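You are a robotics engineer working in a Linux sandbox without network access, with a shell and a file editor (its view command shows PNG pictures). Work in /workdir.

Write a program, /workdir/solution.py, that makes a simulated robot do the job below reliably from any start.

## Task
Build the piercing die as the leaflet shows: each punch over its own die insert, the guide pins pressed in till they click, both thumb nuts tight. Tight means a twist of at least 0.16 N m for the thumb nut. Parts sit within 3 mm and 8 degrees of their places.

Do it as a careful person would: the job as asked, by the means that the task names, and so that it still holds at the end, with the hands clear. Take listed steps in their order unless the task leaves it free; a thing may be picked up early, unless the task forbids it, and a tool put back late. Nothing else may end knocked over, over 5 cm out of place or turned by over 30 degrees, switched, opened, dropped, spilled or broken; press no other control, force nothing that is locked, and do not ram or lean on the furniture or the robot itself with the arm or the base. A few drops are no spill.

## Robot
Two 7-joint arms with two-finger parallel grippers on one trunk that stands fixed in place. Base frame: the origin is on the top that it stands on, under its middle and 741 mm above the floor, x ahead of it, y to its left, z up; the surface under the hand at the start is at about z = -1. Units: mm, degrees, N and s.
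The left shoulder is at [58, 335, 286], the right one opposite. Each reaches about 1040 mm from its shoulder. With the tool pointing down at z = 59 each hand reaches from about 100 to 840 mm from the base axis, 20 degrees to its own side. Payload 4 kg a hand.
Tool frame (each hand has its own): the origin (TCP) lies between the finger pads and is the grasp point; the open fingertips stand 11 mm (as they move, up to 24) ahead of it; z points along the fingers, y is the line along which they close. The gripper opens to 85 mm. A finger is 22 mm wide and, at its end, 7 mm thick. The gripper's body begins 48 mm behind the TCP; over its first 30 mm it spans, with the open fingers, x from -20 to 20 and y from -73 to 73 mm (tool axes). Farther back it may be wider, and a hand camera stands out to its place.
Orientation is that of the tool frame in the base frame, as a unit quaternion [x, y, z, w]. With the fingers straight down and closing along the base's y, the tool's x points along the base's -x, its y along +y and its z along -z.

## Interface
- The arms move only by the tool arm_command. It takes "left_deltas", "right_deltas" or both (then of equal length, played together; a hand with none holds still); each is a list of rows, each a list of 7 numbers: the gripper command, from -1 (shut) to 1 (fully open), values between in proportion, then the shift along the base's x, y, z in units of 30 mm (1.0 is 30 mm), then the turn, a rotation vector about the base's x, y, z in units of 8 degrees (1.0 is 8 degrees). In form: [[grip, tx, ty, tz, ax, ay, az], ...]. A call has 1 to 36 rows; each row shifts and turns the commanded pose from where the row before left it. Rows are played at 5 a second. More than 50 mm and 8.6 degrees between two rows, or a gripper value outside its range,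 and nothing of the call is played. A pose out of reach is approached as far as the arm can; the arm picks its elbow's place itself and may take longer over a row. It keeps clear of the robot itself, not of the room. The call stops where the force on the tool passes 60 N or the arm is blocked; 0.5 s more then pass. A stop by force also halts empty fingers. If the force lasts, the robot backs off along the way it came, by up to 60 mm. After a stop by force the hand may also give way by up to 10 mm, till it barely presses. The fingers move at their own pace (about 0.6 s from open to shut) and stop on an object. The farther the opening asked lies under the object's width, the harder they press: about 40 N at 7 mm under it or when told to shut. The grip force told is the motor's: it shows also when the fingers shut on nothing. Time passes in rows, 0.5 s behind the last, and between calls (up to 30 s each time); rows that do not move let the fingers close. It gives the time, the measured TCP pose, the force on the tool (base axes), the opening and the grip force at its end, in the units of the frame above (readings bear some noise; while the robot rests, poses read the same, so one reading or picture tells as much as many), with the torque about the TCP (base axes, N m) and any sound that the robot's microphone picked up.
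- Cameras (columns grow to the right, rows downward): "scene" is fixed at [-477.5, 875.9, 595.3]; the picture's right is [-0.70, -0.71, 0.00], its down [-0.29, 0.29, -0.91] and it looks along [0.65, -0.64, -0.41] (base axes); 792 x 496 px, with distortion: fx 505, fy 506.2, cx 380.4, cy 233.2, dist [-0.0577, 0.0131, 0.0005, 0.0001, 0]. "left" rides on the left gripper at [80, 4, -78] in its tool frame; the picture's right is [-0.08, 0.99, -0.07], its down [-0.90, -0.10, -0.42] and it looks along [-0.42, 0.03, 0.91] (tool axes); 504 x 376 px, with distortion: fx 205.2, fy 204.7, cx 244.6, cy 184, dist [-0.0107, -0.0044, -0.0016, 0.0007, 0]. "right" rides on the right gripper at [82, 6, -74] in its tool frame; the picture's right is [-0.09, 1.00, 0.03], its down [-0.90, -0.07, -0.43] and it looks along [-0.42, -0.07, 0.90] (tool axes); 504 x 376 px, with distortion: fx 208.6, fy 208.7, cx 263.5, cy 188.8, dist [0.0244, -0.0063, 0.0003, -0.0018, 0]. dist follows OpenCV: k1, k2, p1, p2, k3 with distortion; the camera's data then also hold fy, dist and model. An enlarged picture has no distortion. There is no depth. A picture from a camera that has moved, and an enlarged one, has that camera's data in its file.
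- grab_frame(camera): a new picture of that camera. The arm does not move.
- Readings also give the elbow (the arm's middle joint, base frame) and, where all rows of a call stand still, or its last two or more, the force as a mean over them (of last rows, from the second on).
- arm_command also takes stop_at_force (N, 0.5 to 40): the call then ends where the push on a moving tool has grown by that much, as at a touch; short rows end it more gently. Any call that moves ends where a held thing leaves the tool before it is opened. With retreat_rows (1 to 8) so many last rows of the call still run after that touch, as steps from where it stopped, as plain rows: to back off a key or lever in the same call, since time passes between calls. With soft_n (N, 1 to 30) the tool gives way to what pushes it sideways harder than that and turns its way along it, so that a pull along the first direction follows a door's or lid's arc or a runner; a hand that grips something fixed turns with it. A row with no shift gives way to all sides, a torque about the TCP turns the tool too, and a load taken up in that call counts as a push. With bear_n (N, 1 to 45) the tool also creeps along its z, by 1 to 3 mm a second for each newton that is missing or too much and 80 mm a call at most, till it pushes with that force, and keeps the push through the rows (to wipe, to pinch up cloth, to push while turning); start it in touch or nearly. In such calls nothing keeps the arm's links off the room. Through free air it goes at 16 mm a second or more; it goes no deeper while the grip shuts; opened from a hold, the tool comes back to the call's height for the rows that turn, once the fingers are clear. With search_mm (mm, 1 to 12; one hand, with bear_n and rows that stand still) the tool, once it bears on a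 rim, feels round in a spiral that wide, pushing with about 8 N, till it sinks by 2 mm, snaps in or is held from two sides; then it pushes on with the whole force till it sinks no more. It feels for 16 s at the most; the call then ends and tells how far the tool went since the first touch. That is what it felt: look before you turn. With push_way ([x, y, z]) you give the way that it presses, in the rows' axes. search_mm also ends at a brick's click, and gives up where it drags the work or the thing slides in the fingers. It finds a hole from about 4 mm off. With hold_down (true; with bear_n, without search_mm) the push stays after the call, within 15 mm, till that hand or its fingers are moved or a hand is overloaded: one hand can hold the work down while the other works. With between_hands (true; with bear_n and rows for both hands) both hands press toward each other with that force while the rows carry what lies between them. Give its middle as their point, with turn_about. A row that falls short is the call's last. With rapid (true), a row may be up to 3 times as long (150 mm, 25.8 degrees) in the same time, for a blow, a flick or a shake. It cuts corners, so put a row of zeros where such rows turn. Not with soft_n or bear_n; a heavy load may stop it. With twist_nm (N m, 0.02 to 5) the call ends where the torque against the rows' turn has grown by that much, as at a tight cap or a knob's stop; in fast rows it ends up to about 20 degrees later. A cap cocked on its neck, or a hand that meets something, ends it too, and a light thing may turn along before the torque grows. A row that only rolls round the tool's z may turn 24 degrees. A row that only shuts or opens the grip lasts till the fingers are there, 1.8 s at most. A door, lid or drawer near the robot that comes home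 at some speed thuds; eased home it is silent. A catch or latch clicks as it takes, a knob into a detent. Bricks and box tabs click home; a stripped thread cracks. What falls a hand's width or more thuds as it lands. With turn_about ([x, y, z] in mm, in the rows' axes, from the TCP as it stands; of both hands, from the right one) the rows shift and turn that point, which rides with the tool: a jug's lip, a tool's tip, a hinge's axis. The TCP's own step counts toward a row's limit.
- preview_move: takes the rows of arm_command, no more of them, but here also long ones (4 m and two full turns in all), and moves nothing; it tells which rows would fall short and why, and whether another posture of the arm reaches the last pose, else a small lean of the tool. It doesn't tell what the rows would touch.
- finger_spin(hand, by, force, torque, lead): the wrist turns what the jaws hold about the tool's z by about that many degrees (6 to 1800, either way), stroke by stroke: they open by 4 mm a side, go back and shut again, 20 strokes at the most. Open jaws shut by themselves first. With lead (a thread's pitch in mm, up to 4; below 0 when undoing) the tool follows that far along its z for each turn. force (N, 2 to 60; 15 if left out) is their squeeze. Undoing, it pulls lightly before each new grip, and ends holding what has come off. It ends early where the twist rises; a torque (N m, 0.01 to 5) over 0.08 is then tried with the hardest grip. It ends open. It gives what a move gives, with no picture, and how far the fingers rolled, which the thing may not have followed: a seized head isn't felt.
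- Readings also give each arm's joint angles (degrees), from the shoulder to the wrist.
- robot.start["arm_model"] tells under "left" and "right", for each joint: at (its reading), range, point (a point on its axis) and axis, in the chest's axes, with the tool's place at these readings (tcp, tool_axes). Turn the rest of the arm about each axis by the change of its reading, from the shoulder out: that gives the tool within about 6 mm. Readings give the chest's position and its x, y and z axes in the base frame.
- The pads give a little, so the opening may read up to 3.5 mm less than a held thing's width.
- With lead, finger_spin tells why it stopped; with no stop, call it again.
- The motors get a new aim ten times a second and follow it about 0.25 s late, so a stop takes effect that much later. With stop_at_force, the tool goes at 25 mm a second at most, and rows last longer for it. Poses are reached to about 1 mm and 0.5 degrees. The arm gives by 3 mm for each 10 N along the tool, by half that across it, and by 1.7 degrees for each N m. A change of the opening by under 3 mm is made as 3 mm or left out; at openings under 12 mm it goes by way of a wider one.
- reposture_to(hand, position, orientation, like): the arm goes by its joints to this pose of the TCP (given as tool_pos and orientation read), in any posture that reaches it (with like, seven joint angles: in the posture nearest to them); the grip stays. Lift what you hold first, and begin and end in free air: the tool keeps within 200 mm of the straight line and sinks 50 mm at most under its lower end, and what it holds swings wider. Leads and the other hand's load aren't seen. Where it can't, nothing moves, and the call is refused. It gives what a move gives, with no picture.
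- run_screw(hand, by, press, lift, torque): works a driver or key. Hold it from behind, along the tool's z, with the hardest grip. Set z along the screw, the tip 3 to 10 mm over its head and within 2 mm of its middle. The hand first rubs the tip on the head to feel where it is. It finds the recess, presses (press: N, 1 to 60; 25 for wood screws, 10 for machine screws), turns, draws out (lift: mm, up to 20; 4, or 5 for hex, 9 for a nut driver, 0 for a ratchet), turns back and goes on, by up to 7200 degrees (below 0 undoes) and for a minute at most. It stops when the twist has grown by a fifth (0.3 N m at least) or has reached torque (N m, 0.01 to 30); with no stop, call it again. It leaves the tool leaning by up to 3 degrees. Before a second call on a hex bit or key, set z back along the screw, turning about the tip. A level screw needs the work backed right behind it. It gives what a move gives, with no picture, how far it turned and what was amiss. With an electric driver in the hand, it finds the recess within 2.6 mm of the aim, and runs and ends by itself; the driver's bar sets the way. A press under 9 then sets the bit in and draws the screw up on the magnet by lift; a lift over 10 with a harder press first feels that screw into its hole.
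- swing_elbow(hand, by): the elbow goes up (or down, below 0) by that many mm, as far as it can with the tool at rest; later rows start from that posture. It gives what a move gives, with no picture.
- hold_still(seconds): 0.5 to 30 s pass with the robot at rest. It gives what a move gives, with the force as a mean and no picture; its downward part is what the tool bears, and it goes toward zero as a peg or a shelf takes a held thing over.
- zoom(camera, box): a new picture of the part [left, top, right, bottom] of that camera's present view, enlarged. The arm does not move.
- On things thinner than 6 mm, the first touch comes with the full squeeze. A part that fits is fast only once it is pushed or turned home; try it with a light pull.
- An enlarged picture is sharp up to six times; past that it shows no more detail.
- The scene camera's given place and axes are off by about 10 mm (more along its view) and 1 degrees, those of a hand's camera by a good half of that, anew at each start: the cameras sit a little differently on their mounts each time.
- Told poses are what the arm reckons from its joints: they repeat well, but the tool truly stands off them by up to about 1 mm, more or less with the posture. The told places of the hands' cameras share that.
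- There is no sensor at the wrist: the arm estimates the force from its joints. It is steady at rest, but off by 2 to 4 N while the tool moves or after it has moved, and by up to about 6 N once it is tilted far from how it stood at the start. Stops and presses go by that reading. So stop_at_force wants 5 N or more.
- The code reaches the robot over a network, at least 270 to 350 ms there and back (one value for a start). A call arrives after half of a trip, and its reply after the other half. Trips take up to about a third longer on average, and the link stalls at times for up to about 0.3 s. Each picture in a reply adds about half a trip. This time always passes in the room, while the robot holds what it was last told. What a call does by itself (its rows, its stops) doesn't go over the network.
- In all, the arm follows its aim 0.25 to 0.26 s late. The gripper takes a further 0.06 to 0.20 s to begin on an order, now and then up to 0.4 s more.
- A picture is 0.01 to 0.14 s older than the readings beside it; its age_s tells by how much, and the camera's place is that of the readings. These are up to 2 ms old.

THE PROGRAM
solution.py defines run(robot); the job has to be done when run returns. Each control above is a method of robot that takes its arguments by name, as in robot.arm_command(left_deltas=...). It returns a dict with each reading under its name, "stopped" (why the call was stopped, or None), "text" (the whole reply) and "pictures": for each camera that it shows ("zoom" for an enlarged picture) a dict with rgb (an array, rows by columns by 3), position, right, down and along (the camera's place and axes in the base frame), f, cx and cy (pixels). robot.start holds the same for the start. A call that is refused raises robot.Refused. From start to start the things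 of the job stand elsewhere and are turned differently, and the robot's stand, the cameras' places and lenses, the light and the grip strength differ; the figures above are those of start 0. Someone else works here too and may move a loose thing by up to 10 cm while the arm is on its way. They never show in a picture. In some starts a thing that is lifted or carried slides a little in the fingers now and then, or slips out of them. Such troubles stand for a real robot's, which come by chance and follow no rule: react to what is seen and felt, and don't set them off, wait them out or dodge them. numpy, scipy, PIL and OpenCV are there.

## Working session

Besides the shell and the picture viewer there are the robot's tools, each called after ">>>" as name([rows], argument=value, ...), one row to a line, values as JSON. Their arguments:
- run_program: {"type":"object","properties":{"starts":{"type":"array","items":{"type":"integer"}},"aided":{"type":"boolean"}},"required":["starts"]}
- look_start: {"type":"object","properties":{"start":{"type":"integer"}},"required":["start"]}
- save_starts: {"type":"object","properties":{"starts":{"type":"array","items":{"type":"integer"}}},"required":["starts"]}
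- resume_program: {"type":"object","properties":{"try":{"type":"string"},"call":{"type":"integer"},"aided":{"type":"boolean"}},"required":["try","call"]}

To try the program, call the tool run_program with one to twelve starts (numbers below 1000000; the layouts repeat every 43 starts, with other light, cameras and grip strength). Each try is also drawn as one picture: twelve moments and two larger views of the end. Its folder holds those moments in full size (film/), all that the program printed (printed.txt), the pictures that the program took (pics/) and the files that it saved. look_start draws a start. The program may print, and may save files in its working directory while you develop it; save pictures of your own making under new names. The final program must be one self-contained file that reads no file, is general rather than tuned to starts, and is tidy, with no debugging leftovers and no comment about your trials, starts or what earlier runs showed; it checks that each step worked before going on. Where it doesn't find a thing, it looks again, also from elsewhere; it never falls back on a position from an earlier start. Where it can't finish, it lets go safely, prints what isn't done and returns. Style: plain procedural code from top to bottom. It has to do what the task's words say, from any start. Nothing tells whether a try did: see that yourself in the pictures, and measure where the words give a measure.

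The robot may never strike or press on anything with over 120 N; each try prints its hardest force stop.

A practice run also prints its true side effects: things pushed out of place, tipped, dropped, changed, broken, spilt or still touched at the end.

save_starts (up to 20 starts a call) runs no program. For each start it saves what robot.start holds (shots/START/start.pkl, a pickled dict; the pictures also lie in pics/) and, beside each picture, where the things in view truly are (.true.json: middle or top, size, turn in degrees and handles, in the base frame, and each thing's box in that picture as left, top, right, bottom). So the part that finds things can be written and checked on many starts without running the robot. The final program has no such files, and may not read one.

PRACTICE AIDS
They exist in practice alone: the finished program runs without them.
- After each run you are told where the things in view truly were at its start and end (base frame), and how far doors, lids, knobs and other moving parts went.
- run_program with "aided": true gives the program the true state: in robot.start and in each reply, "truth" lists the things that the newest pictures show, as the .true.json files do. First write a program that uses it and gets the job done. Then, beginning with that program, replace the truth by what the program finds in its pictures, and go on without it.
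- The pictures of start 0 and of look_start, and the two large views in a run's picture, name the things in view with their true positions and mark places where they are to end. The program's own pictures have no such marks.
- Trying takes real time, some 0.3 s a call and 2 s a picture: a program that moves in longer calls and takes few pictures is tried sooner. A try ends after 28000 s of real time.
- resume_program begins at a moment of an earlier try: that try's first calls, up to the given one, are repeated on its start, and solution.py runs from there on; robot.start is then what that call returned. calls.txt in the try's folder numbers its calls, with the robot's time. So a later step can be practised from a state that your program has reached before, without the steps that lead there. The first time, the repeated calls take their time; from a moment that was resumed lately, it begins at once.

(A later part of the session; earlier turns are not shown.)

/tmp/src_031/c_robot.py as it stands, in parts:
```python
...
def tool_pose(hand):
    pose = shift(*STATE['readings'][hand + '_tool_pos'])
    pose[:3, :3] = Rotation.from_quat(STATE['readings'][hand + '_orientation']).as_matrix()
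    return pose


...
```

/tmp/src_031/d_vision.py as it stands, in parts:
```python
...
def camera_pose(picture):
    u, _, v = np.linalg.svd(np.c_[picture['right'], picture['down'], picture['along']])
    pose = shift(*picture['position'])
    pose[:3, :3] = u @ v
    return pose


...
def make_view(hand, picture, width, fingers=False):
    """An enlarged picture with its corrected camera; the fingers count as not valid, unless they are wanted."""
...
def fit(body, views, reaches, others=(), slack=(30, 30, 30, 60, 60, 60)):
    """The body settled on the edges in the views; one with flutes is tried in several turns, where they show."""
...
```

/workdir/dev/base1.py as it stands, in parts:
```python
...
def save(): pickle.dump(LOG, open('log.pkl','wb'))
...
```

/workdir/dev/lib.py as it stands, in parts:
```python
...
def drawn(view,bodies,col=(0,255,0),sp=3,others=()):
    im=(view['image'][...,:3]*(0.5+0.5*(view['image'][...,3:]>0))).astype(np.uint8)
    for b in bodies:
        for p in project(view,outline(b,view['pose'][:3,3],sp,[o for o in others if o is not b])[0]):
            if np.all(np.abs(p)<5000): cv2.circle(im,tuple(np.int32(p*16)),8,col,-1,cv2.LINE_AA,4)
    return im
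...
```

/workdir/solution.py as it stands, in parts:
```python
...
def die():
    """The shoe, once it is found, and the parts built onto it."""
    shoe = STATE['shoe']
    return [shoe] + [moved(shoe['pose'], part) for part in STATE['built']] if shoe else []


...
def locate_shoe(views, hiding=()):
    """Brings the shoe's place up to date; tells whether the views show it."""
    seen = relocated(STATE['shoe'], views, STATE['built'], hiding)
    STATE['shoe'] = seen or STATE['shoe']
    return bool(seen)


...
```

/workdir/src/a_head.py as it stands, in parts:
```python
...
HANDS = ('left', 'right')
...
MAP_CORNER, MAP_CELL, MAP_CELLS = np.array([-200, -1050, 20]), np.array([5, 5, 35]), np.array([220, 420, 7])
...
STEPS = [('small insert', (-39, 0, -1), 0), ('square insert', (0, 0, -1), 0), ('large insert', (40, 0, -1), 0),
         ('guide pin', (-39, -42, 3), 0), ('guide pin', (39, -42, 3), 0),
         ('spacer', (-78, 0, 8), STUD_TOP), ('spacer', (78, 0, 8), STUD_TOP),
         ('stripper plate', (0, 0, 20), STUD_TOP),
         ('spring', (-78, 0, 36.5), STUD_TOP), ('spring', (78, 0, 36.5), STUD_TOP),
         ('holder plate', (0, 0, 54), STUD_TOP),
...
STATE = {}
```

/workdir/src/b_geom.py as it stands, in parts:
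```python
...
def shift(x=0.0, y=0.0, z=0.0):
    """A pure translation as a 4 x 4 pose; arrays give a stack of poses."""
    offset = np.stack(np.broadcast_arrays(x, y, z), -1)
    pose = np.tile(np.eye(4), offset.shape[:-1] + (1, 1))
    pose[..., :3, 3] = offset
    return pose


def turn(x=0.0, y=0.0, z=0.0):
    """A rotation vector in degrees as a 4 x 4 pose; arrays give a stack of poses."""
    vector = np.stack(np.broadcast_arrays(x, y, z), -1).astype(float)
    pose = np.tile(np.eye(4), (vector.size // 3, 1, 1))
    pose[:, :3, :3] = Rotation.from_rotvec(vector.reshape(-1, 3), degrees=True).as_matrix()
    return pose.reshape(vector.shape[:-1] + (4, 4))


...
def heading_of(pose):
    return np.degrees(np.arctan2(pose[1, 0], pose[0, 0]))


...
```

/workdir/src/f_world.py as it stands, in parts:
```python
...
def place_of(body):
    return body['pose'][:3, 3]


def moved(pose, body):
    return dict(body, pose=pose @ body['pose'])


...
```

>>> save_starts(starts=[70,83])

```text
shots/70: start.pkl, pics/000_scene.true.json, pics/000_right.true.json, pics/000_left.true.json
shots/83: start.pkl, pics/000_scene.true.json, pics/000_right.true.json, pics/000_left.true.json
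```

```bash
cd /workdir && cat dev/lib.py; cat dev/mk.sh; grep -n "^def adjust_camera" -A50 solution.py; sed -n 1661,1684p solution.py; grep -n "^def settle" -A40 solution.py; grep -n "^def refine" -A25 solution.py; ls src
```

```text
import glob,pickle,time,sys,os
for _f in sorted(glob.glob('/workdir/src/*.py')): exec(compile(open(_f).read(),_f,'exec'))
sys.path.insert(0,"/workdir/dev"); from mont import mont
np.set_printoptions(precision=2,suppress=True,linewidth=170)
cv2.setNumThreads(1)
S5=[0, 1, 2, 3, 7, 9, 11, 12, 14, 15, 18, 19]
CAL=pickle.load(open('/workdir/dev/cal3.pkl','rb'))
C5=pickle.load(open('/workdir/dev/c5.pkl','rb'))
def st_tool(s,h):
    T=shift(*s[h+'_tool_pos']); T[:3,:3]=Rotation.from_quat(s[h+'_orientation']).as_matrix(); return T
def load5(s,cal=True):
    L=pickle.load(open(f'/workdir/runs/005_start{s}/log.pkl','rb')); STATE['cameras']={}
    for h in HANDS:
        e=[e for e in L if e['tag']==h+' grip 8'][0]
        told=np.linalg.inv(st_tool(e['state'],h))@camera_pose(e['pic']); c=CAL[s,h][0][6:]*cal
        STATE['cameras'][h]=dict(told=told,mount=told@shift(*c[:3])@turn(*-c[3:6]),scale=1+c[6]/100)
    if cal: STATE['cameras']={h:dict(C5[s,h]) for h in HANDS}
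    STATE['table']=CAL[s,'left'][1][2]-22
    return L
def ev(e): return make_view(e['hand'],e['pic'],e['state'][e['hand']+'_gripper_width'])
def survey5(s):
    L=load5(s)
    return [stitch([ev(e) for e in L if e['tag']==f'{h} survey {k}']) for h in HANDS for k in range(6)]
def drawn(view,bodies,col=(0,255,0),sp=3,others=()):
    im=(view['image'][...,:3]*(0.5+0.5*(view['image'][...,3:]>0))).astype(np.uint8)
    for b in bodies:
        for p in project(view,outline(b,view['pose'][:3,3],sp,[o for o in others if o is not b])[0]):
            if np.all(np.abs(p)<5000): cv2.circle(im,tuple(np.int32(p*16)),8,col,-1,cv2.LINE_AA,4)
    return im
def crop(view,im,X,r=40,sc=3):
    u=project(view,X); return cv2.resize(cv2.getRectSubPix(im,(2*r,2*r),(float(u[0]),float(u[1]))),None,fx=sc,fy=sc,interpolation=cv2.INTER_CUBIC)
def yaw_of(T): return np.degrees(np.arctan2(T[1,0],T[0,0]))
#!/bin/bash
cd /workdir; cat src/*.py > solution.py; [ "$1" = final ] || cat dev/hooks.py $@ >> solution.py; python -m pyflakes solution.py 2>/dev/null; python -c "import ast;ast.parse(open('/workdir/solution.py').read())"; wc -l solution.py
651:def adjust_camera(hand, views, shoes, pad_views, reaches):
652-    """Finds the camera's mount and focal length with which all views show the same shoe and the pads where they are.
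653-
654-    The unknowns are a motion of the camera (tool axes), a change of focal length, the shoe, and each view's own shoe,
655-    which may differ from the common one by the arm's small errors. Returns the shoe and the worst match.
656-    """
657-    camera, common = STATE['cameras'][hand], shoes[0]['pose']
658-    count = 13 + 6 * len(views)
659-    for reach in reaches:
660-        rows, offsets, matches = [np.eye(7, count) / CAMERA_ERROR[:, None]], [np.zeros(7)], []
661-        for k, view in enumerate(views + pad_views):
662-            eye, axes = view['pose'][:3, 3], view['tool'][:3, :3]
663-            if k < len(views):
664-                points, ways = outline(shoes[k], eye, 3)
665-            else:
666-                points, ways = pad_edges(view['width'])
667-                points, ways = apply(view['tool'], points), ways @ axes.T
668-            weighted, offset, hits = edge_equations(view, points, ways, reach, view['tool'][:3, 3])
669-            block = np.zeros((len(points), count))
670-            block[:, :6] = -weighted @ np.kron(np.eye(2), axes)
671-            block[:, 6] = -(weighted[:, :3] @ view['pose'][:3, 2]) * local(view['pose'], points)[:, 2] / 100
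672-            if k < len(views):
673-                own = np.radians(np.cross(points - shoes[k]['pose'][:3, 3], weighted[:, :3]))
674-                block[:, 13 + 6 * k:19 + 6 * k] = np.c_[weighted[:, :3], own]
675-                rows.append((np.eye(6, count, 13 + 6 * k) - np.eye(6, count, 7)) / ARM_ERROR[:, None])
676-                offsets.append(step_between(shoes[k]['pose'], common) / ARM_ERROR)
677-            rows.append(block * (1 if k < len(views) else 0.5))
678-            offsets.append(offset * (1 if k < len(views) else 0.5))
679-            matches.append(hits.sum() / (len(hits) + 1))
680-        step = np.linalg.lstsq(np.vstack(rows), np.concatenate(offsets), rcond=None)[0]
681-        camera['mount'] = shift(*step[:3]) @ turn(*step[3:6]) @ camera['mount']
682-        camera['scale'] *= 1 + step[6] / 100
683-        common = nudged(common, step[7:13])
684-        for view in views + pad_views:
685-            view.update(pose=view['tool'] @ camera['mount'], f=view['f'] * (1 + step[6] / 100))
686-        for shoe, own in zip(shoes, step[13:].reshape(-1, 6)):
687-            shoe['pose'] = nudged(shoe['pose'], own)
688-    return common, min(matches)
689-
690-
691-# ---------------------------------------------------------------- what stands where
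692-
693-def place_of(body):
694-    return body['pose'][:3, 3]
695-
696-
697-def moved(pose, body):
698-    return dict(body, pose=pose @ body['pose'])
699-
700-
701-def near(bodies, point, distance):
def pick_up(part, target):
    """Takes hold of a part so that it can go to the target. Returns the plan for that, or None."""
    views, plan = [], None
    for looks in range(5):
        here = access_here(part)
        plan = looks > 1 and revised(plan, here) or plan_move(part['kind'], here, target)
        if not plan:
            return None
        hand, tool = plan['hand'], plan['source'] @ plan['grip']
        above = over(tool, HOVER)
        if views and np.abs(step_between(tool_pose(hand), above)).max() < 8:
            break
        if not travel(hand, above):
            doubt(part)
            return None
        set_grip(hand, min(85, plan['width'] + 30))
        views = [look_at(hand, part, 14)]
        if not recheck(part, views):
            return None
    else:
        return None
    part['pose'], STATE['grip'][hand] = plan['source'], plan['width'] + plan['gap']
    follow(hand, [over(tool, 22)], stride=10, rest=1)
    feel(hand, tool, 8, stride=3)
547:def settle(body, views, reaches, others, slack):
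548-    """Moves a body, within about slack (mm, degrees), until its edges lie on those in the pictures.
549-
550-    Each view may be off by the arm's small errors. The result tells which share of the edges was found (match) and
551-    how much edge was in view (length).
552-    """
553-    fitted, shiny = dict(body), body['kind'] == 'guide pin'
554-    spacing = float(np.clip(SHAPES[body['kind']]['extent'] / 35, 1.5, 5))
555-    eyes = np.array([view['pose'][:3, 3] for view in views])
556-    give = np.r_[slack, np.full(3 * len(views), min(0.8, 0.02 + 0.002 * np.ptp(eyes, axis=0).max()))]
557-    drifts = np.zeros((len(views), 3))
558-    for reach in reaches:
559-        rows, hits = [np.diag(1 / give)], [[]]
560-        offsets = [np.r_[step_between(fitted['pose'], body['pose']), -drifts.ravel()] / give]
561-        for k, view in enumerate(views):
562-            points, ways = outline(fitted, view['pose'][:3, 3], spacing, others)
563-            shown = in_view(view, points)
564-            if shown.any():
565-                block, offset, hit = edge_equations(view, points[shown] + drifts[k], ways[shown], reach,
566-                                                    fitted['pose'][:3, 3], shiny)
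567-                rows.append(np.c_[block, block[:, :3] @ np.eye(3, drifts.size, 3 * k)])
568-                offsets.append(offset)
569-                hits.append(hit)
570-        rows, hits = np.vstack(rows), np.concatenate(hits)
571-        step = np.linalg.solve(rows.T @ rows, rows.T @ np.concatenate(offsets))
572-        drifts += step[6:].reshape(-1, 3)
573-        fitted.update(pose=nudged(fitted['pose'], step), length=len(hits) * spacing,
574-                      match=hits.sum() / (len(hits) + 1) / (0.8 if shiny else 1))
575-    return fitted
576-
577-
578-def fit(body, views, reaches, others=(), slack=(30, 30, 30, 60, 60, 60)):
579-    """The body settled on the edges in the views; one with flutes is tried in several turns, where they show."""
580-    flutes = SHAPES[body['kind']]['flutes']
581-    if not flutes or all(is_distant(body, place_of(view)) for view in views):
582-        return settle(body, views, reaches, others, slack)
583-    best, twist = max(((settle(dict(body, pose=body['pose'] @ twist), views, reaches, others, slack), twist)
584-                       for twist in turn(z=360 / flutes * fractions(6, 1))), key=lambda tried: tried[0]['match'])
585-    return dict(best, pose=best['pose'] @ twist.T)
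586-
587-
898:def refine(body, views, others, reaches=(3, 2, 1.5, 1)):
899-    """Fits a loose part to the views: resting level on the floor under it, unless the pictures say otherwise."""
900-    free = fit(body, views, reaches, others, slack=(5, 5, 2, 6, 6, 10))
901-    if (sunk := STATE['table'] - apply(free['pose'], skin(body['kind']))[:, 2].min()) > 1:
902-        free = fit(moved(shift(z=sunk - 0.5), free), views, reaches[1:], others, slack=(5, 5, 0.1, 1, 1, 10))
903-    level = levelled(free) or levelled(body)
904-    if level is None:
905-        return free
906-    level = fit(grounded(level), views, reaches[1:], others, slack=(5, 5, 0.1, 0.01, 0.01, 10))
907-    return level if level['match'] > free['match'] - 0.05 else free
908-
909-
910-def merit(body, masks):
911-    """How well edges, colour and support speak for a fitted part: about 0.6 or more for a true one."""
912-    points = apply(body['pose'], skin(body['kind']) * (0.8, 0.8, 0.95))
913-    others = near(obstacles_to(), place_of(body), 120)
914-    labels = np.vstack([labels_at(mask, points[None]) for mask in masks])
915-    shown, sightings = (labels > 0).sum() + 1, np.minimum(1, 3 * (labels > 0).mean(1)).sum()
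916-    own, filled = shows(labels, SHAPES[body['kind']]['colour']).sum() / shown, (labels > 1).sum() / shown
917-    looks = max(0, 0.3 - own) + 0.5 * max(0, 0.7 - filled) + 0.35 * max(0, 1.7 - sightings)
918-    hovering = min(0.3, 0.03 * max(0, abs(gap_under(body)) - 2.5))
919-    buried = sum(is_inside(other, points + 2.5 * UP).mean() for other in others)
920-    leans_on_nothing = abs(lean_of(body)) > 10 and all(distance_to(other, points).min() > 8 for other in others)
921-    upside_down = body['pose'][2, 2] < -0.9
922-    covered = 0.3 * (1 - headroom(place_of(body))) ** 2
923-    doubts = sum(np.linalg.norm(place_of(other) - place_of(body)) < 6
a_head.py
b_geom.py
b_shapes.py
c_robot.py
d_vision.py
e_calib.py
f_world.py
g_detect.py
h_plan.py
i_move.py
j_task.py
```

```bash
cd /workdir && cat > /tmp/replay.py <<'E'
exec(open('/workdir/dev/lib.py').read())
import json
from PIL import Image
class Run:
    def __init__(s,st):
        s.d=f'/workdir/runs/047_start{st}'
        s.L=[l.split() for l in open(s.d+'/calls.txt')]
        ps=sorted(glob.glob(s.d+'/pics/*_zoom.png'),key=lambda p:int(os.path.basename(p).split('_')[0]))
        s.z=dict(zip([int(l[0]) for l in s.L if l[3]=='zoom'],ps))
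        s.start=pickle.load(open(f'/workdir/shots/{st}/start.pkl','rb'))
        STATE.update(readings=dict(s.start),cameras={},busy=None,held=None,table=0.,shoe=None,fixtures=[],loose=[],built=[],leads=[],doubted=[],unfound=0,failed={h:[] for h in HANDS},clutter=np.full(MAP_CELLS,np.inf))
        STATE['robot parts']=[dict(kind='post',pose=shift())]
        for h in HANDS:
            p=s.start['pictures'][h]; told=np.linalg.inv(tool_pose(h))@camera_pose(p)
            STATE['cameras'][h]=dict(told=told,mount=told,scale=1.,f=p['f'],centre=(p['cx'],p['cy']))
    def pic(s,n):
        p=json.load(open(s.z[n][:-3]+'json')); p['rgb']=np.array(Image.open(s.z[n]).convert('RGB')); return p
    def view(s,n,h,w=85,fingers=False): return make_view(h,s.pic(n),w,fingers)
    def calibrate(s,shoe):
        t=''.join({'zoom':'z','arm_command':'a','reposture_to':'R','finger_spin':'F'}[l[3]] for l in s.L)
        import re
        STATE['shoe']=shoe
        for h,m in zip(HANDS,re.finditer('RzRzRzRzRzazaz',t)):
            ns=iter([m.start()+1+i for i in range(1,14,2)]); W=[85]
            g=globals()
            g['calibration_poses']=lambda hand:range(5); g['travel']=lambda *a:True
            g['look_at']=lambda hand,*a:s.view(next(ns),hand)
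            g['set_grip']=lambda hand,w:W.append(w)
            g['look']=lambda hand,*a,**k:s.view(next(ns),hand,W[-1]+.3*(W[-1]==85),True)
            print(h,calibrate(h),place_of(STATE['shoe']),heading_of(STATE['shoe']['pose']))
E
python3 - <<'E'
import json
for s in (70,83):
    for c in ('scene','right','left'):
        t=json.load(open(f'/workdir/shots/{s}/pics/000_{c}.true.json'))
        for x in (t if isinstance(t,list) else t.get('things',t)):
            if 'shoe' in str(x) or 'nut' in str(x): print(s,c,x)
E
sed -n '1080,1200p' runs/047_start70/calls.txt | grep -v zoom | tr '\n' ';'; echo; sed -n '708,730p' runs/047_start83/calls.txt | tr '\n' ';'
python3 - <<'E'
exec(open('/tmp/replay.py').read())
from PIL import ImageDraw
r=Run(70); ns=[n for n in r.z if 1075<n<1200 and not any(all(k+i in r.z for i in range(7)) for k in range(n-6,n+1))]
items=[(70,n,r.z[n]) for n in ns]
r=Run(83); ns=[n for n in r.z if 708<n<760 and not any(all(k+i in r.z for i in range(7)) for k in range(n-6,n+1))]
items+=[(83,n,r.z[n]) for n in ns]
W,H=400,300
m=Image.new('RGB',(W*5,H*((len(items)+4)//5)))
for k,(st,n,f) in enumerate(items):
    im=Image.open(f).convert('RGB'); im.thumbnail((W,H)); ImageDraw.Draw(im).text((4,4),f'{st} call {n}',fill=(255,255,0)); m.paste(im,(k%5*W,k//5*H))
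m.save('/tmp/ep.png')
E
```

```text
70 scene {'name': 'die shoe', 'centre': [235.0, 24.0, 45.0], 'size': [220.0, 120.0, 110.0], 'yaw': -168.0, 'tilt': 0, 'foot_top_z': [-10.0, 101.0], 'box': [322, 283, 386, 317]}
70 right {'name': 'die shoe', 'centre': [235.0, 24.0, 45.0], 'size': [220.0, 120.0, 110.0], 'yaw': -168.0, 'tilt': 0, 'foot_top_z': [-10.0, 101.0], 'box': [177, -2, 285, 133]}
70 left {'name': 'die shoe', 'centre': [235.0, 24.0, 45.0], 'size': [220.0, 120.0, 110.0], 'yaw': -168.0, 'tilt': 0, 'foot_top_z': [-10.0, 101.0], 'box': [-10, -7, 87, 115]}
83 scene {'name': 'die shoe', 'centre': [335.0, 56.0, 46.0], 'size': [220.0, 120.0, 110.0], 'yaw': -4.0, 'tilt': 0, 'foot_top_z': [-9.0, 102.0], 'box': [346, 288, 439, 348]}
83 right {'name': 'die shoe', 'centre': [335.0, 56.0, 46.0], 'size': [220.0, 120.0, 110.0], 'yaw': -4.0, 'tilt': 0, 'foot_top_z': [-9.0, 102.0], 'box': [260, 68, 357, 214]}
83 left {'name': 'die shoe', 'centre': [335.0, 56.0, 46.0], 'size': [220.0, 120.0, 110.0], 'yaw': -4.0, 'tilt': 0, 'foot_top_z': [-9.0, 102.0], 'box': [-49, -42, 77, 87]}
1080 1786.6 s arm_command;1081 1788.4 s arm_command;1083 1790.6 s arm_command;1084 1793.1 s arm_command;1086 1794.9 s arm_command;1087 1796.4 s arm_command;1088 1798.3 s arm_command;1089 1799.5 s arm_command;1090 1804.0 s reposture_to;1091 1805.8 s arm_command;1094 1809.0 s arm_command;1097 1811.6 s arm_command;1098 1817.1 s arm_command;1099 1819.0 s arm_command;1100 1820.9 s arm_command;1103 1828.2 s reposture_to;1104 1834.5 s reposture_to;1112 1844.5 s reposture_to;1120 1855.2 s reposture_to;1121 1861.7 s reposture_to;1129 1877.2 s reposture_to;1130 1878.8 s arm_command;1132 1880.9 s arm_command;1133 1883.5 s arm_command;1135 1885.2 s arm_command;1136 1887.0 s arm_command;1137 1888.9 s arm_command;1138 1890.7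 s arm_command;1139 1892.6 s arm_command;1140 1898.9 s reposture_to;1141 1905.3 s reposture_to;1149 1915.5 s reposture_to;1157 1926.0 s reposture_to;1158 1932.7 s reposture_to;1166 1949.5 s reposture_to;1167 1955.9 s reposture_to;1168 1958.7 s arm_command;1169 1960.3 s arm_command;1171 1962.4 s arm_command;1172 1965.0 s arm_command;1174 1966.7 s arm_command;1175 1968.5 s arm_command;1176 1970.4 s arm_command;1177 1972.2 s arm_command;1180 1975.1 s arm_command;1183 1977.6 s arm_command;1184 1983.1 s arm_command;1185 1985.1 s arm_command;1186 1987.1 s arm_command;1189 1993.5 s arm_command;1190 1998.2 s reposture_to;1191 2002.2 s arm_command;1192 2003.5 s arm_command;1194 2006.1 s arm_command;1195 2008.6 s arm_command;1197 2010.5 s arm_command;1198 2012.2 s arm_command;1199 2014.1 s arm_command;1200 2015.5 s arm_command;
708 1326.6 s arm_command;709 1328.5 s arm_command;710 1328.8 s zoom;711 1329.3 s zoom;712 1356.0 s reposture_to;713 1361.5 s reposture_to;714 1363.6 s arm_command;715 1365.2 s arm_command;716 1365.5 s zoom;717 1368.0 s arm_command;718 1370.5 s arm_command;719 1370.8 s zoom;720 1373.3 s arm_command;721 1374.8 s arm_command;722 1376.5 s arm_command;723 1378.2 s arm_command;724 1379.3 s arm_command;725 1383.6 s reposture_to;726 1383.9 s zoom;727 1384.4 s zoom;728 1384.9 s zoom;729 1385.3 s zoom;730 1385.8 s zoom;
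```

View /tmp/ep.png

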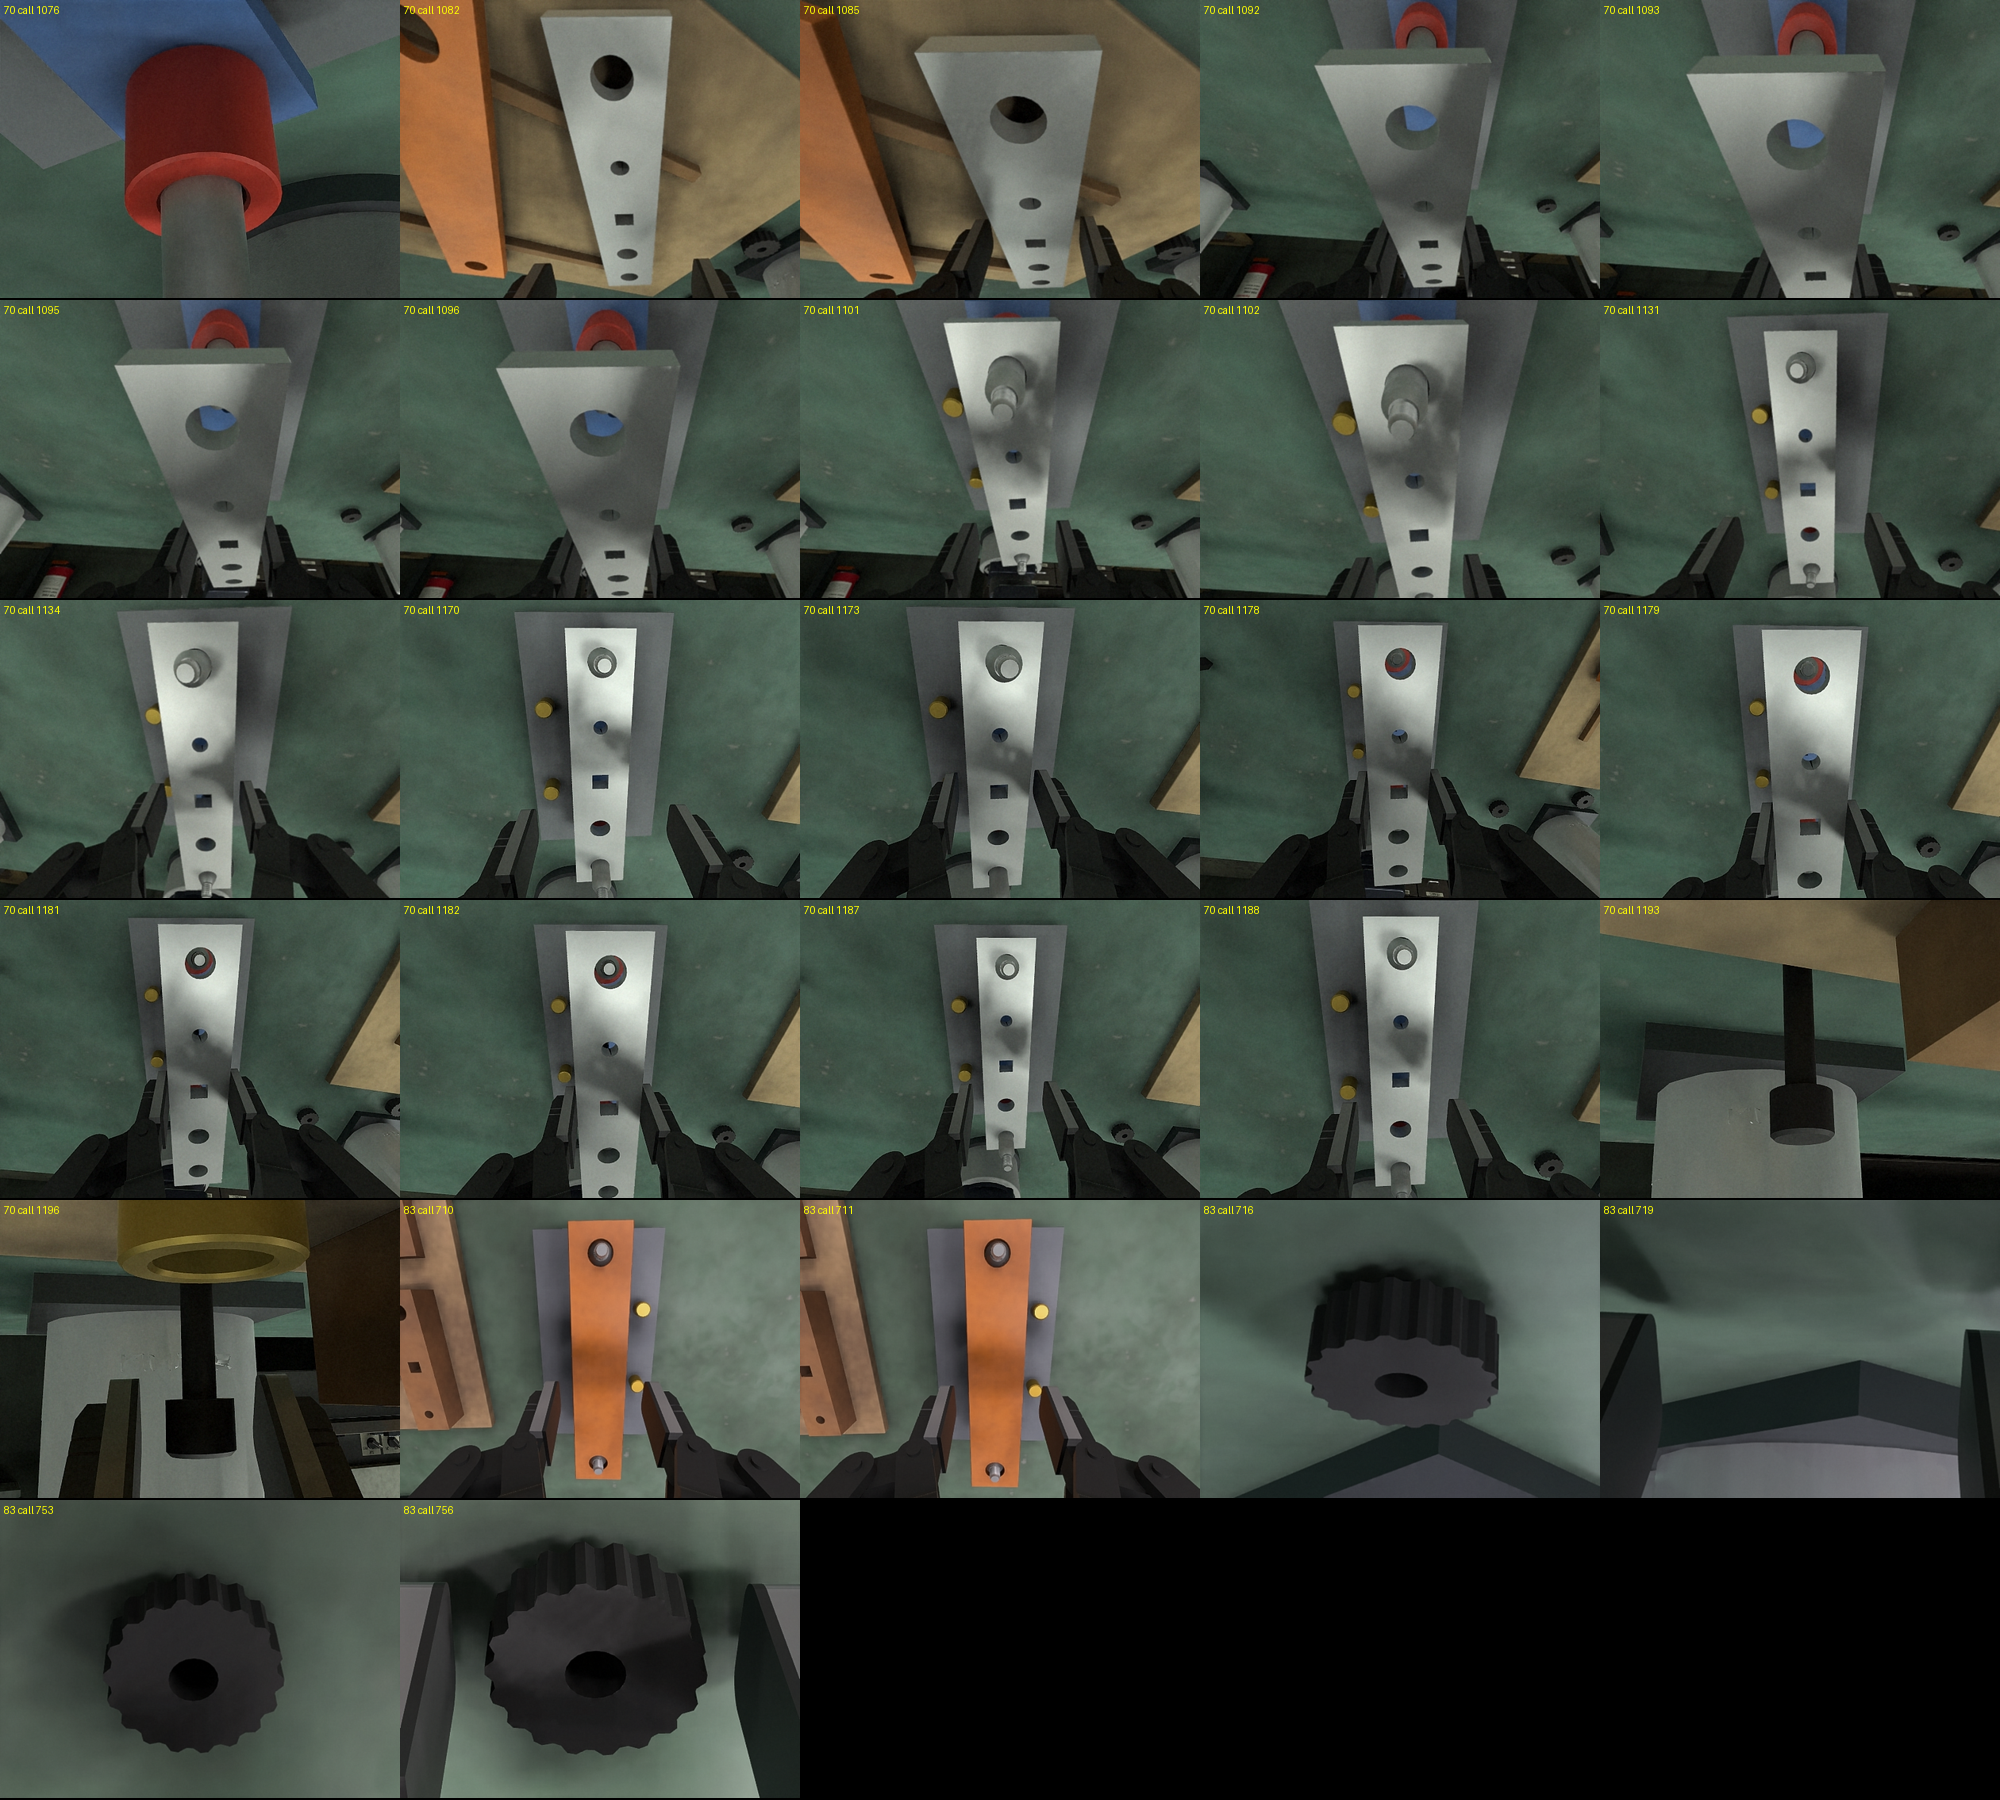

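```bash
cd /workdir && cat > /tmp/t70.py <<'E'
exec(open('/tmp/replay.py').read())
r=Run(70)
r.calibrate(dict(kind='shoe',pose=shift(235,24,12)@turn(z=-168)))
import re
t=''.join({'zoom':'z','arm_command':'a','reposture_to':'R','finger_spin':'F'}[l[3]] for l in r.L)
S0=STATE['shoe']
ns=[m.start()+1 for m in re.finditer(r'(?<=aaa)zz(?!z)|(?<=F)zz',t)]+[1093,1096,1102,1131,1134,1170,1173,1179,1182]
built=[dict(kind=k,pose=shift(*p)) for k,p,_ in STEPS]
for n in sorted(ns):
    res=[]
    for h in HANDS:
        v=r.view(n,h,45)
        for g in (S0,moved(shift(-4,-6),S0),moved(shift(-2,-3),S0)):
            b=built[:5] if n<990 else built[:8] if n<1100 else built[:11] if n<1330 else built
            s=fit(g,[v],(3,2,1.5,1,.7),[moved(g['pose'],x) for x in b],slack=(5,5,1,.01,.01,3))
            res.append((s['match'],h,s))
    m,h,s=max(res,key=lambda x:x[0])
    print(n,r.L[n-1][1],h,place_of(s),round(heading_of(s['pose']),2),round(m,2),round(s['length']))
E
timeout 550 python3 /tmp/t70.py
```

```text
left True [234.88  24.2   11.74] -168.21982335284974
right True [234.77  24.37  12.19] -168.2623734402105
673 909.6 left [234.77  24.23  12.52] -168.27 0.76 1269
690 941.3 left [234.67  24.49  12.12] -168.17 0.9 767
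720 996.8 left [235.08  24.58  12.65] -168.21 0.73 1567
734 1020.4 left [234.93  24.44  12.47] -168.19 0.7 1312
770 1098.9 right [234.73  24.43  12.76] -168.31 0.71 1029
784 1121.3 right [234.89  24.42  12.88] -168.32 0.77 800
822 1243.3 left [234.62  24.53  12.07] -167.26 0.42 342
834 1258.7 left [234.87  24.13  12.16] -168.26 0.8 1581
850 1286.2 left [234.76  24.43  12.26] -168.19 0.74 1189
897 1419.3 left [235.27  24.31  12.54] -168.13 0.65 952
912 1444.7 left [235.32  24.61  12.23] -168.2 0.8 1145
938 1503.7 left [234.75  24.29  12.37] -168.17 0.78 1607
965 1563.9 right [235.28  24.35  13.13] -168.22 0.59 803
991 1623.5 right [234.74  24.5   12.91] -168.24 0.85 814
1017 1675.6 right [234.5   24.21  12.46] -168.25 0.71 829
1075 1768.0 left [235.36  24.56  12.45] -168.07 0.68 578
1093 1807.1 right [235.45  24.48  12.67] -168.32 0.37 876
1096 1810.2 right [235.26  24.7   12.72] -168.29 0.34 872
1101 1821.3 right [235.69  24.61  12.85] -168.3 0.74 723
1102 1822.0 right [235.76  24.68  12.86] -168.32 0.78 636
1131 1879.2 right [234.64  24.65  12.64] -168.3 0.76 858
1134 1883.9 right [234.87  24.41  12.88] -168.28 0.79 698
1170 1960.7 left [230.94  17.99  12.39] -168.55 0.86 818
1173 1965.4 left [230.62  17.91  12.41] -168.53 0.83 702
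1178 1972.5 left [230.6   17.71  12.11] -168.56 0.6 901
1179 1973.3 left [230.67  17.74  12.16] -168.58 0.61 898
1182 1976.2 left [230.64  17.69  12.28] -168.55 0.63 869
1187 1987.5 left [230.69  18.08  11.92] -168.6 0.83 865
1212 2035.7 left [231.27  17.99  12.55] -168.57 0.77 891
1235 2077.4 left [230.93  17.87  12.15] -168.58 0.86 865
1260 2120.4 left [230.92  17.94  12.12] -168.59 0.81 894
1284 2163.9 left [230.92  17.54  12.27] -168.58 0.68 1112
1310 2235.6 right [230.83  17.58  12.11] -169.06 0.71 371
1337 2289.0 left [230.72  17.83  12.04] -168.57 0.92 556
1387 2598.5 left [230.96  18.06  12.24] -168.62 0.77 611
1439 2912.1 left [231.09  17.71  12.14] -168.58 0.9 592
```

```bash
cd /workdir && cat > /tmp/t70b.py <<'E'
exec(open('/tmp/replay.py').read())
r=Run(70)
r.calibrate(dict(kind='shoe',pose=shift(235,24,12)@turn(z=-168)))
pickle.dump(dict(STATE),open('/tmp/s70.pkl','wb'))
built=[dict(kind=k,pose=shift(*p)) for k,p,_ in STEPS]
STATE['built']=built[:10]; step=STEPS[10]
def sh(b): return place_of(b),round(heading_of(b['pose']),2),round(b['match'],2),round(b['length'])
print(locate_shoe([r.view(1101,'right',38)]),sh(STATE['shoe']))
part=dict(kind=step[0],pose=STATE['shoe']['pose']@shift(*step[1]))
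inv=np.linalg.inv(STATE['shoe']['pose'])
v=r.view(1102,'right',38)
ims=[]
for slack in ((0.15,0.15,3,1.5,1.5,1.5),(1,1,3,1.5,1.5,1.5)):
  for lift in (0,2.5):
    b=fit(moved(shift(z=lift),part),[v],(1.5,1,.6,.4),die(),slack); print(slack,lift,sh(moved(inv,b)))
  ims.append(drawn(v,[b],others=die()))
for n,w in ((1131,60),(1134,45)):
    v=r.view(n,'right',w)
    b=fit(part,[v],(3,2,1.5,1,.6,.4),die(),(3,3,3,1.5,1.5,1.5)); print(n,sh(moved(inv,b)),'plate in tool',(np.linalg.inv(v['tool'])@b['pose'])[:3].round(2), 'tool in shoe',(inv@v['tool'])[:3].round(2))
    ims.append(drawn(v,[b],others=die()))
Image.fromarray(np.vstack([np.hstack(ims[:2]),np.hstack(ims[2:])])).resize((1512,1128)).save('/tmp/p70.png')
E
timeout 550 python3 /tmp/t70b.py; grep -n "^def die" -A6 solution.py; grep -n "^def rise" -A10 solution.py; grep -n "^def revised" -A16 solution.py; grep -n "'holder plate'" solution.py
```

```text
left True [234.88  24.2   11.74] -168.21982335284974
right True [234.77  24.37  12.19] -168.2623734402105
True (array([235.68,  24.61,  12.84]), np.float64(-168.3), np.float64(0.69), 781)
(0.15, 0.15, 3, 1.5, 1.5, 1.5) 0 (array([-0.03,  0.02, 55.74]), np.float64(-0.11), np.float64(0.23), 693)
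(0.15, 0.15, 3, 1.5, 1.5, 1.5) 2.5 (array([-0.06,  0.02, 56.86]), np.float64(-0.08), np.float64(0.23), 690)
(1, 1, 3, 1.5, 1.5, 1.5) 0 (array([-0.08,  0.97, 55.9 ]), np.float64(0.49), np.float64(0.26), 690)
(1, 1, 3, 1.5, 1.5, 1.5) 2.5 (array([-0.24,  1.05, 57.06]), np.float64(0.59), np.float64(0.34), 690)
1131 (array([ 0.65,  0.44, 56.92]), np.float64(0.21), np.float64(0.42), 665) plate in tool [[-1.    0.01 -0.09  3.65]
 [ 0.01  1.   -0.04  2.66]
 [ 0.09 -0.04 -0.99 64.96]] tool in shoe [[ -1.     0.01   0.07  -0.24]
 [  0.     1.    -0.05   0.84]
 [ -0.07  -0.05  -1.   122.02]]
1134 (array([ 0.41,  0.99, 54.99]), np.float64(0.43), np.float64(0.4), 624) plate in tool [[-0.99  0.01 -0.11  1.22]
 [ 0.02  1.   -0.05  2.06]
 [ 0.1  -0.05 -0.99 25.31]] tool in shoe [[-1.    0.01  0.07 -0.07]
 [ 0.    1.   -0.05  0.29]
 [-0.07 -0.05 -1.   80.39]]
705:def die():
706-    """The shoe, once it is found, and the parts built onto it."""
707-    shoe = STATE['shoe']
708-    return [shoe] + [moved(shoe['pose'], part) for part in STATE['built']] if shoe else []
709-
710-
711-def is_over_shoe(body):
406:def rise(hand, height):
407-    """Draws the tool up, slowly at first."""
408-    follow(hand, [over(STATE['aim'][hand], min(height, stage)) for stage in (3, 10, np.inf)], stride=15)
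409-    if np.abs(step_between(tool_pose(hand), STATE['aim'][hand])).max() > 1:
410-        STATE['aim'][hand] = tool_pose(hand)
411-
412-
413-def set_grip(hand, width):
414-    STATE['grip'][hand] = width
415-    return play(hand, [np.zeros(6)] * 2)
416-
1204:def revised(plan, source):
1205-    """A plan with its hand and grip kept, for a source that is known better now; None if that would cost much more."""
1206-    cost, pose = source(plan['number'], plan['hand'])
1207-    return dict(plan, source=pose) if cost < plan['cost'] + 2 else None
1208-
1209-
1210-def free_spots(part):
1211-    """Points of the table or a board with much room around them, well within reach, best first."""
1212-    grid = level_grid((220, -560), (520, 561), 20).reshape(-1, 3)
1213-    grid[:, 2] = floor_at(grid + 14 * UP)
1214-    things = [body for body in scene(part) if SHAPES[body['kind']]['colour'] != 'wood']
1215-    room = np.min([distance_to(body, grid + 14 * UP) for body in things] + [clutter_distance(grid)], 0)
1216-    around = grid[:, None] + box_points((-36, -36, 50), (36, 36, 50), 6)
1217-    merits = np.minimum(room, 90) * (np.ptp(floor_at(around), axis=1) < 1) - np.abs(grid[:, 1]) / 15
1218-    spots = []
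1219-    while len(spots) < 4 and merits.max() > 10:
1220-        spots.append(grid[merits.argmax()])
41:         ('holder plate', (0, 0, 54), STUD_TOP),
178:    'holder plate': pierced_plate('white', 10),
```

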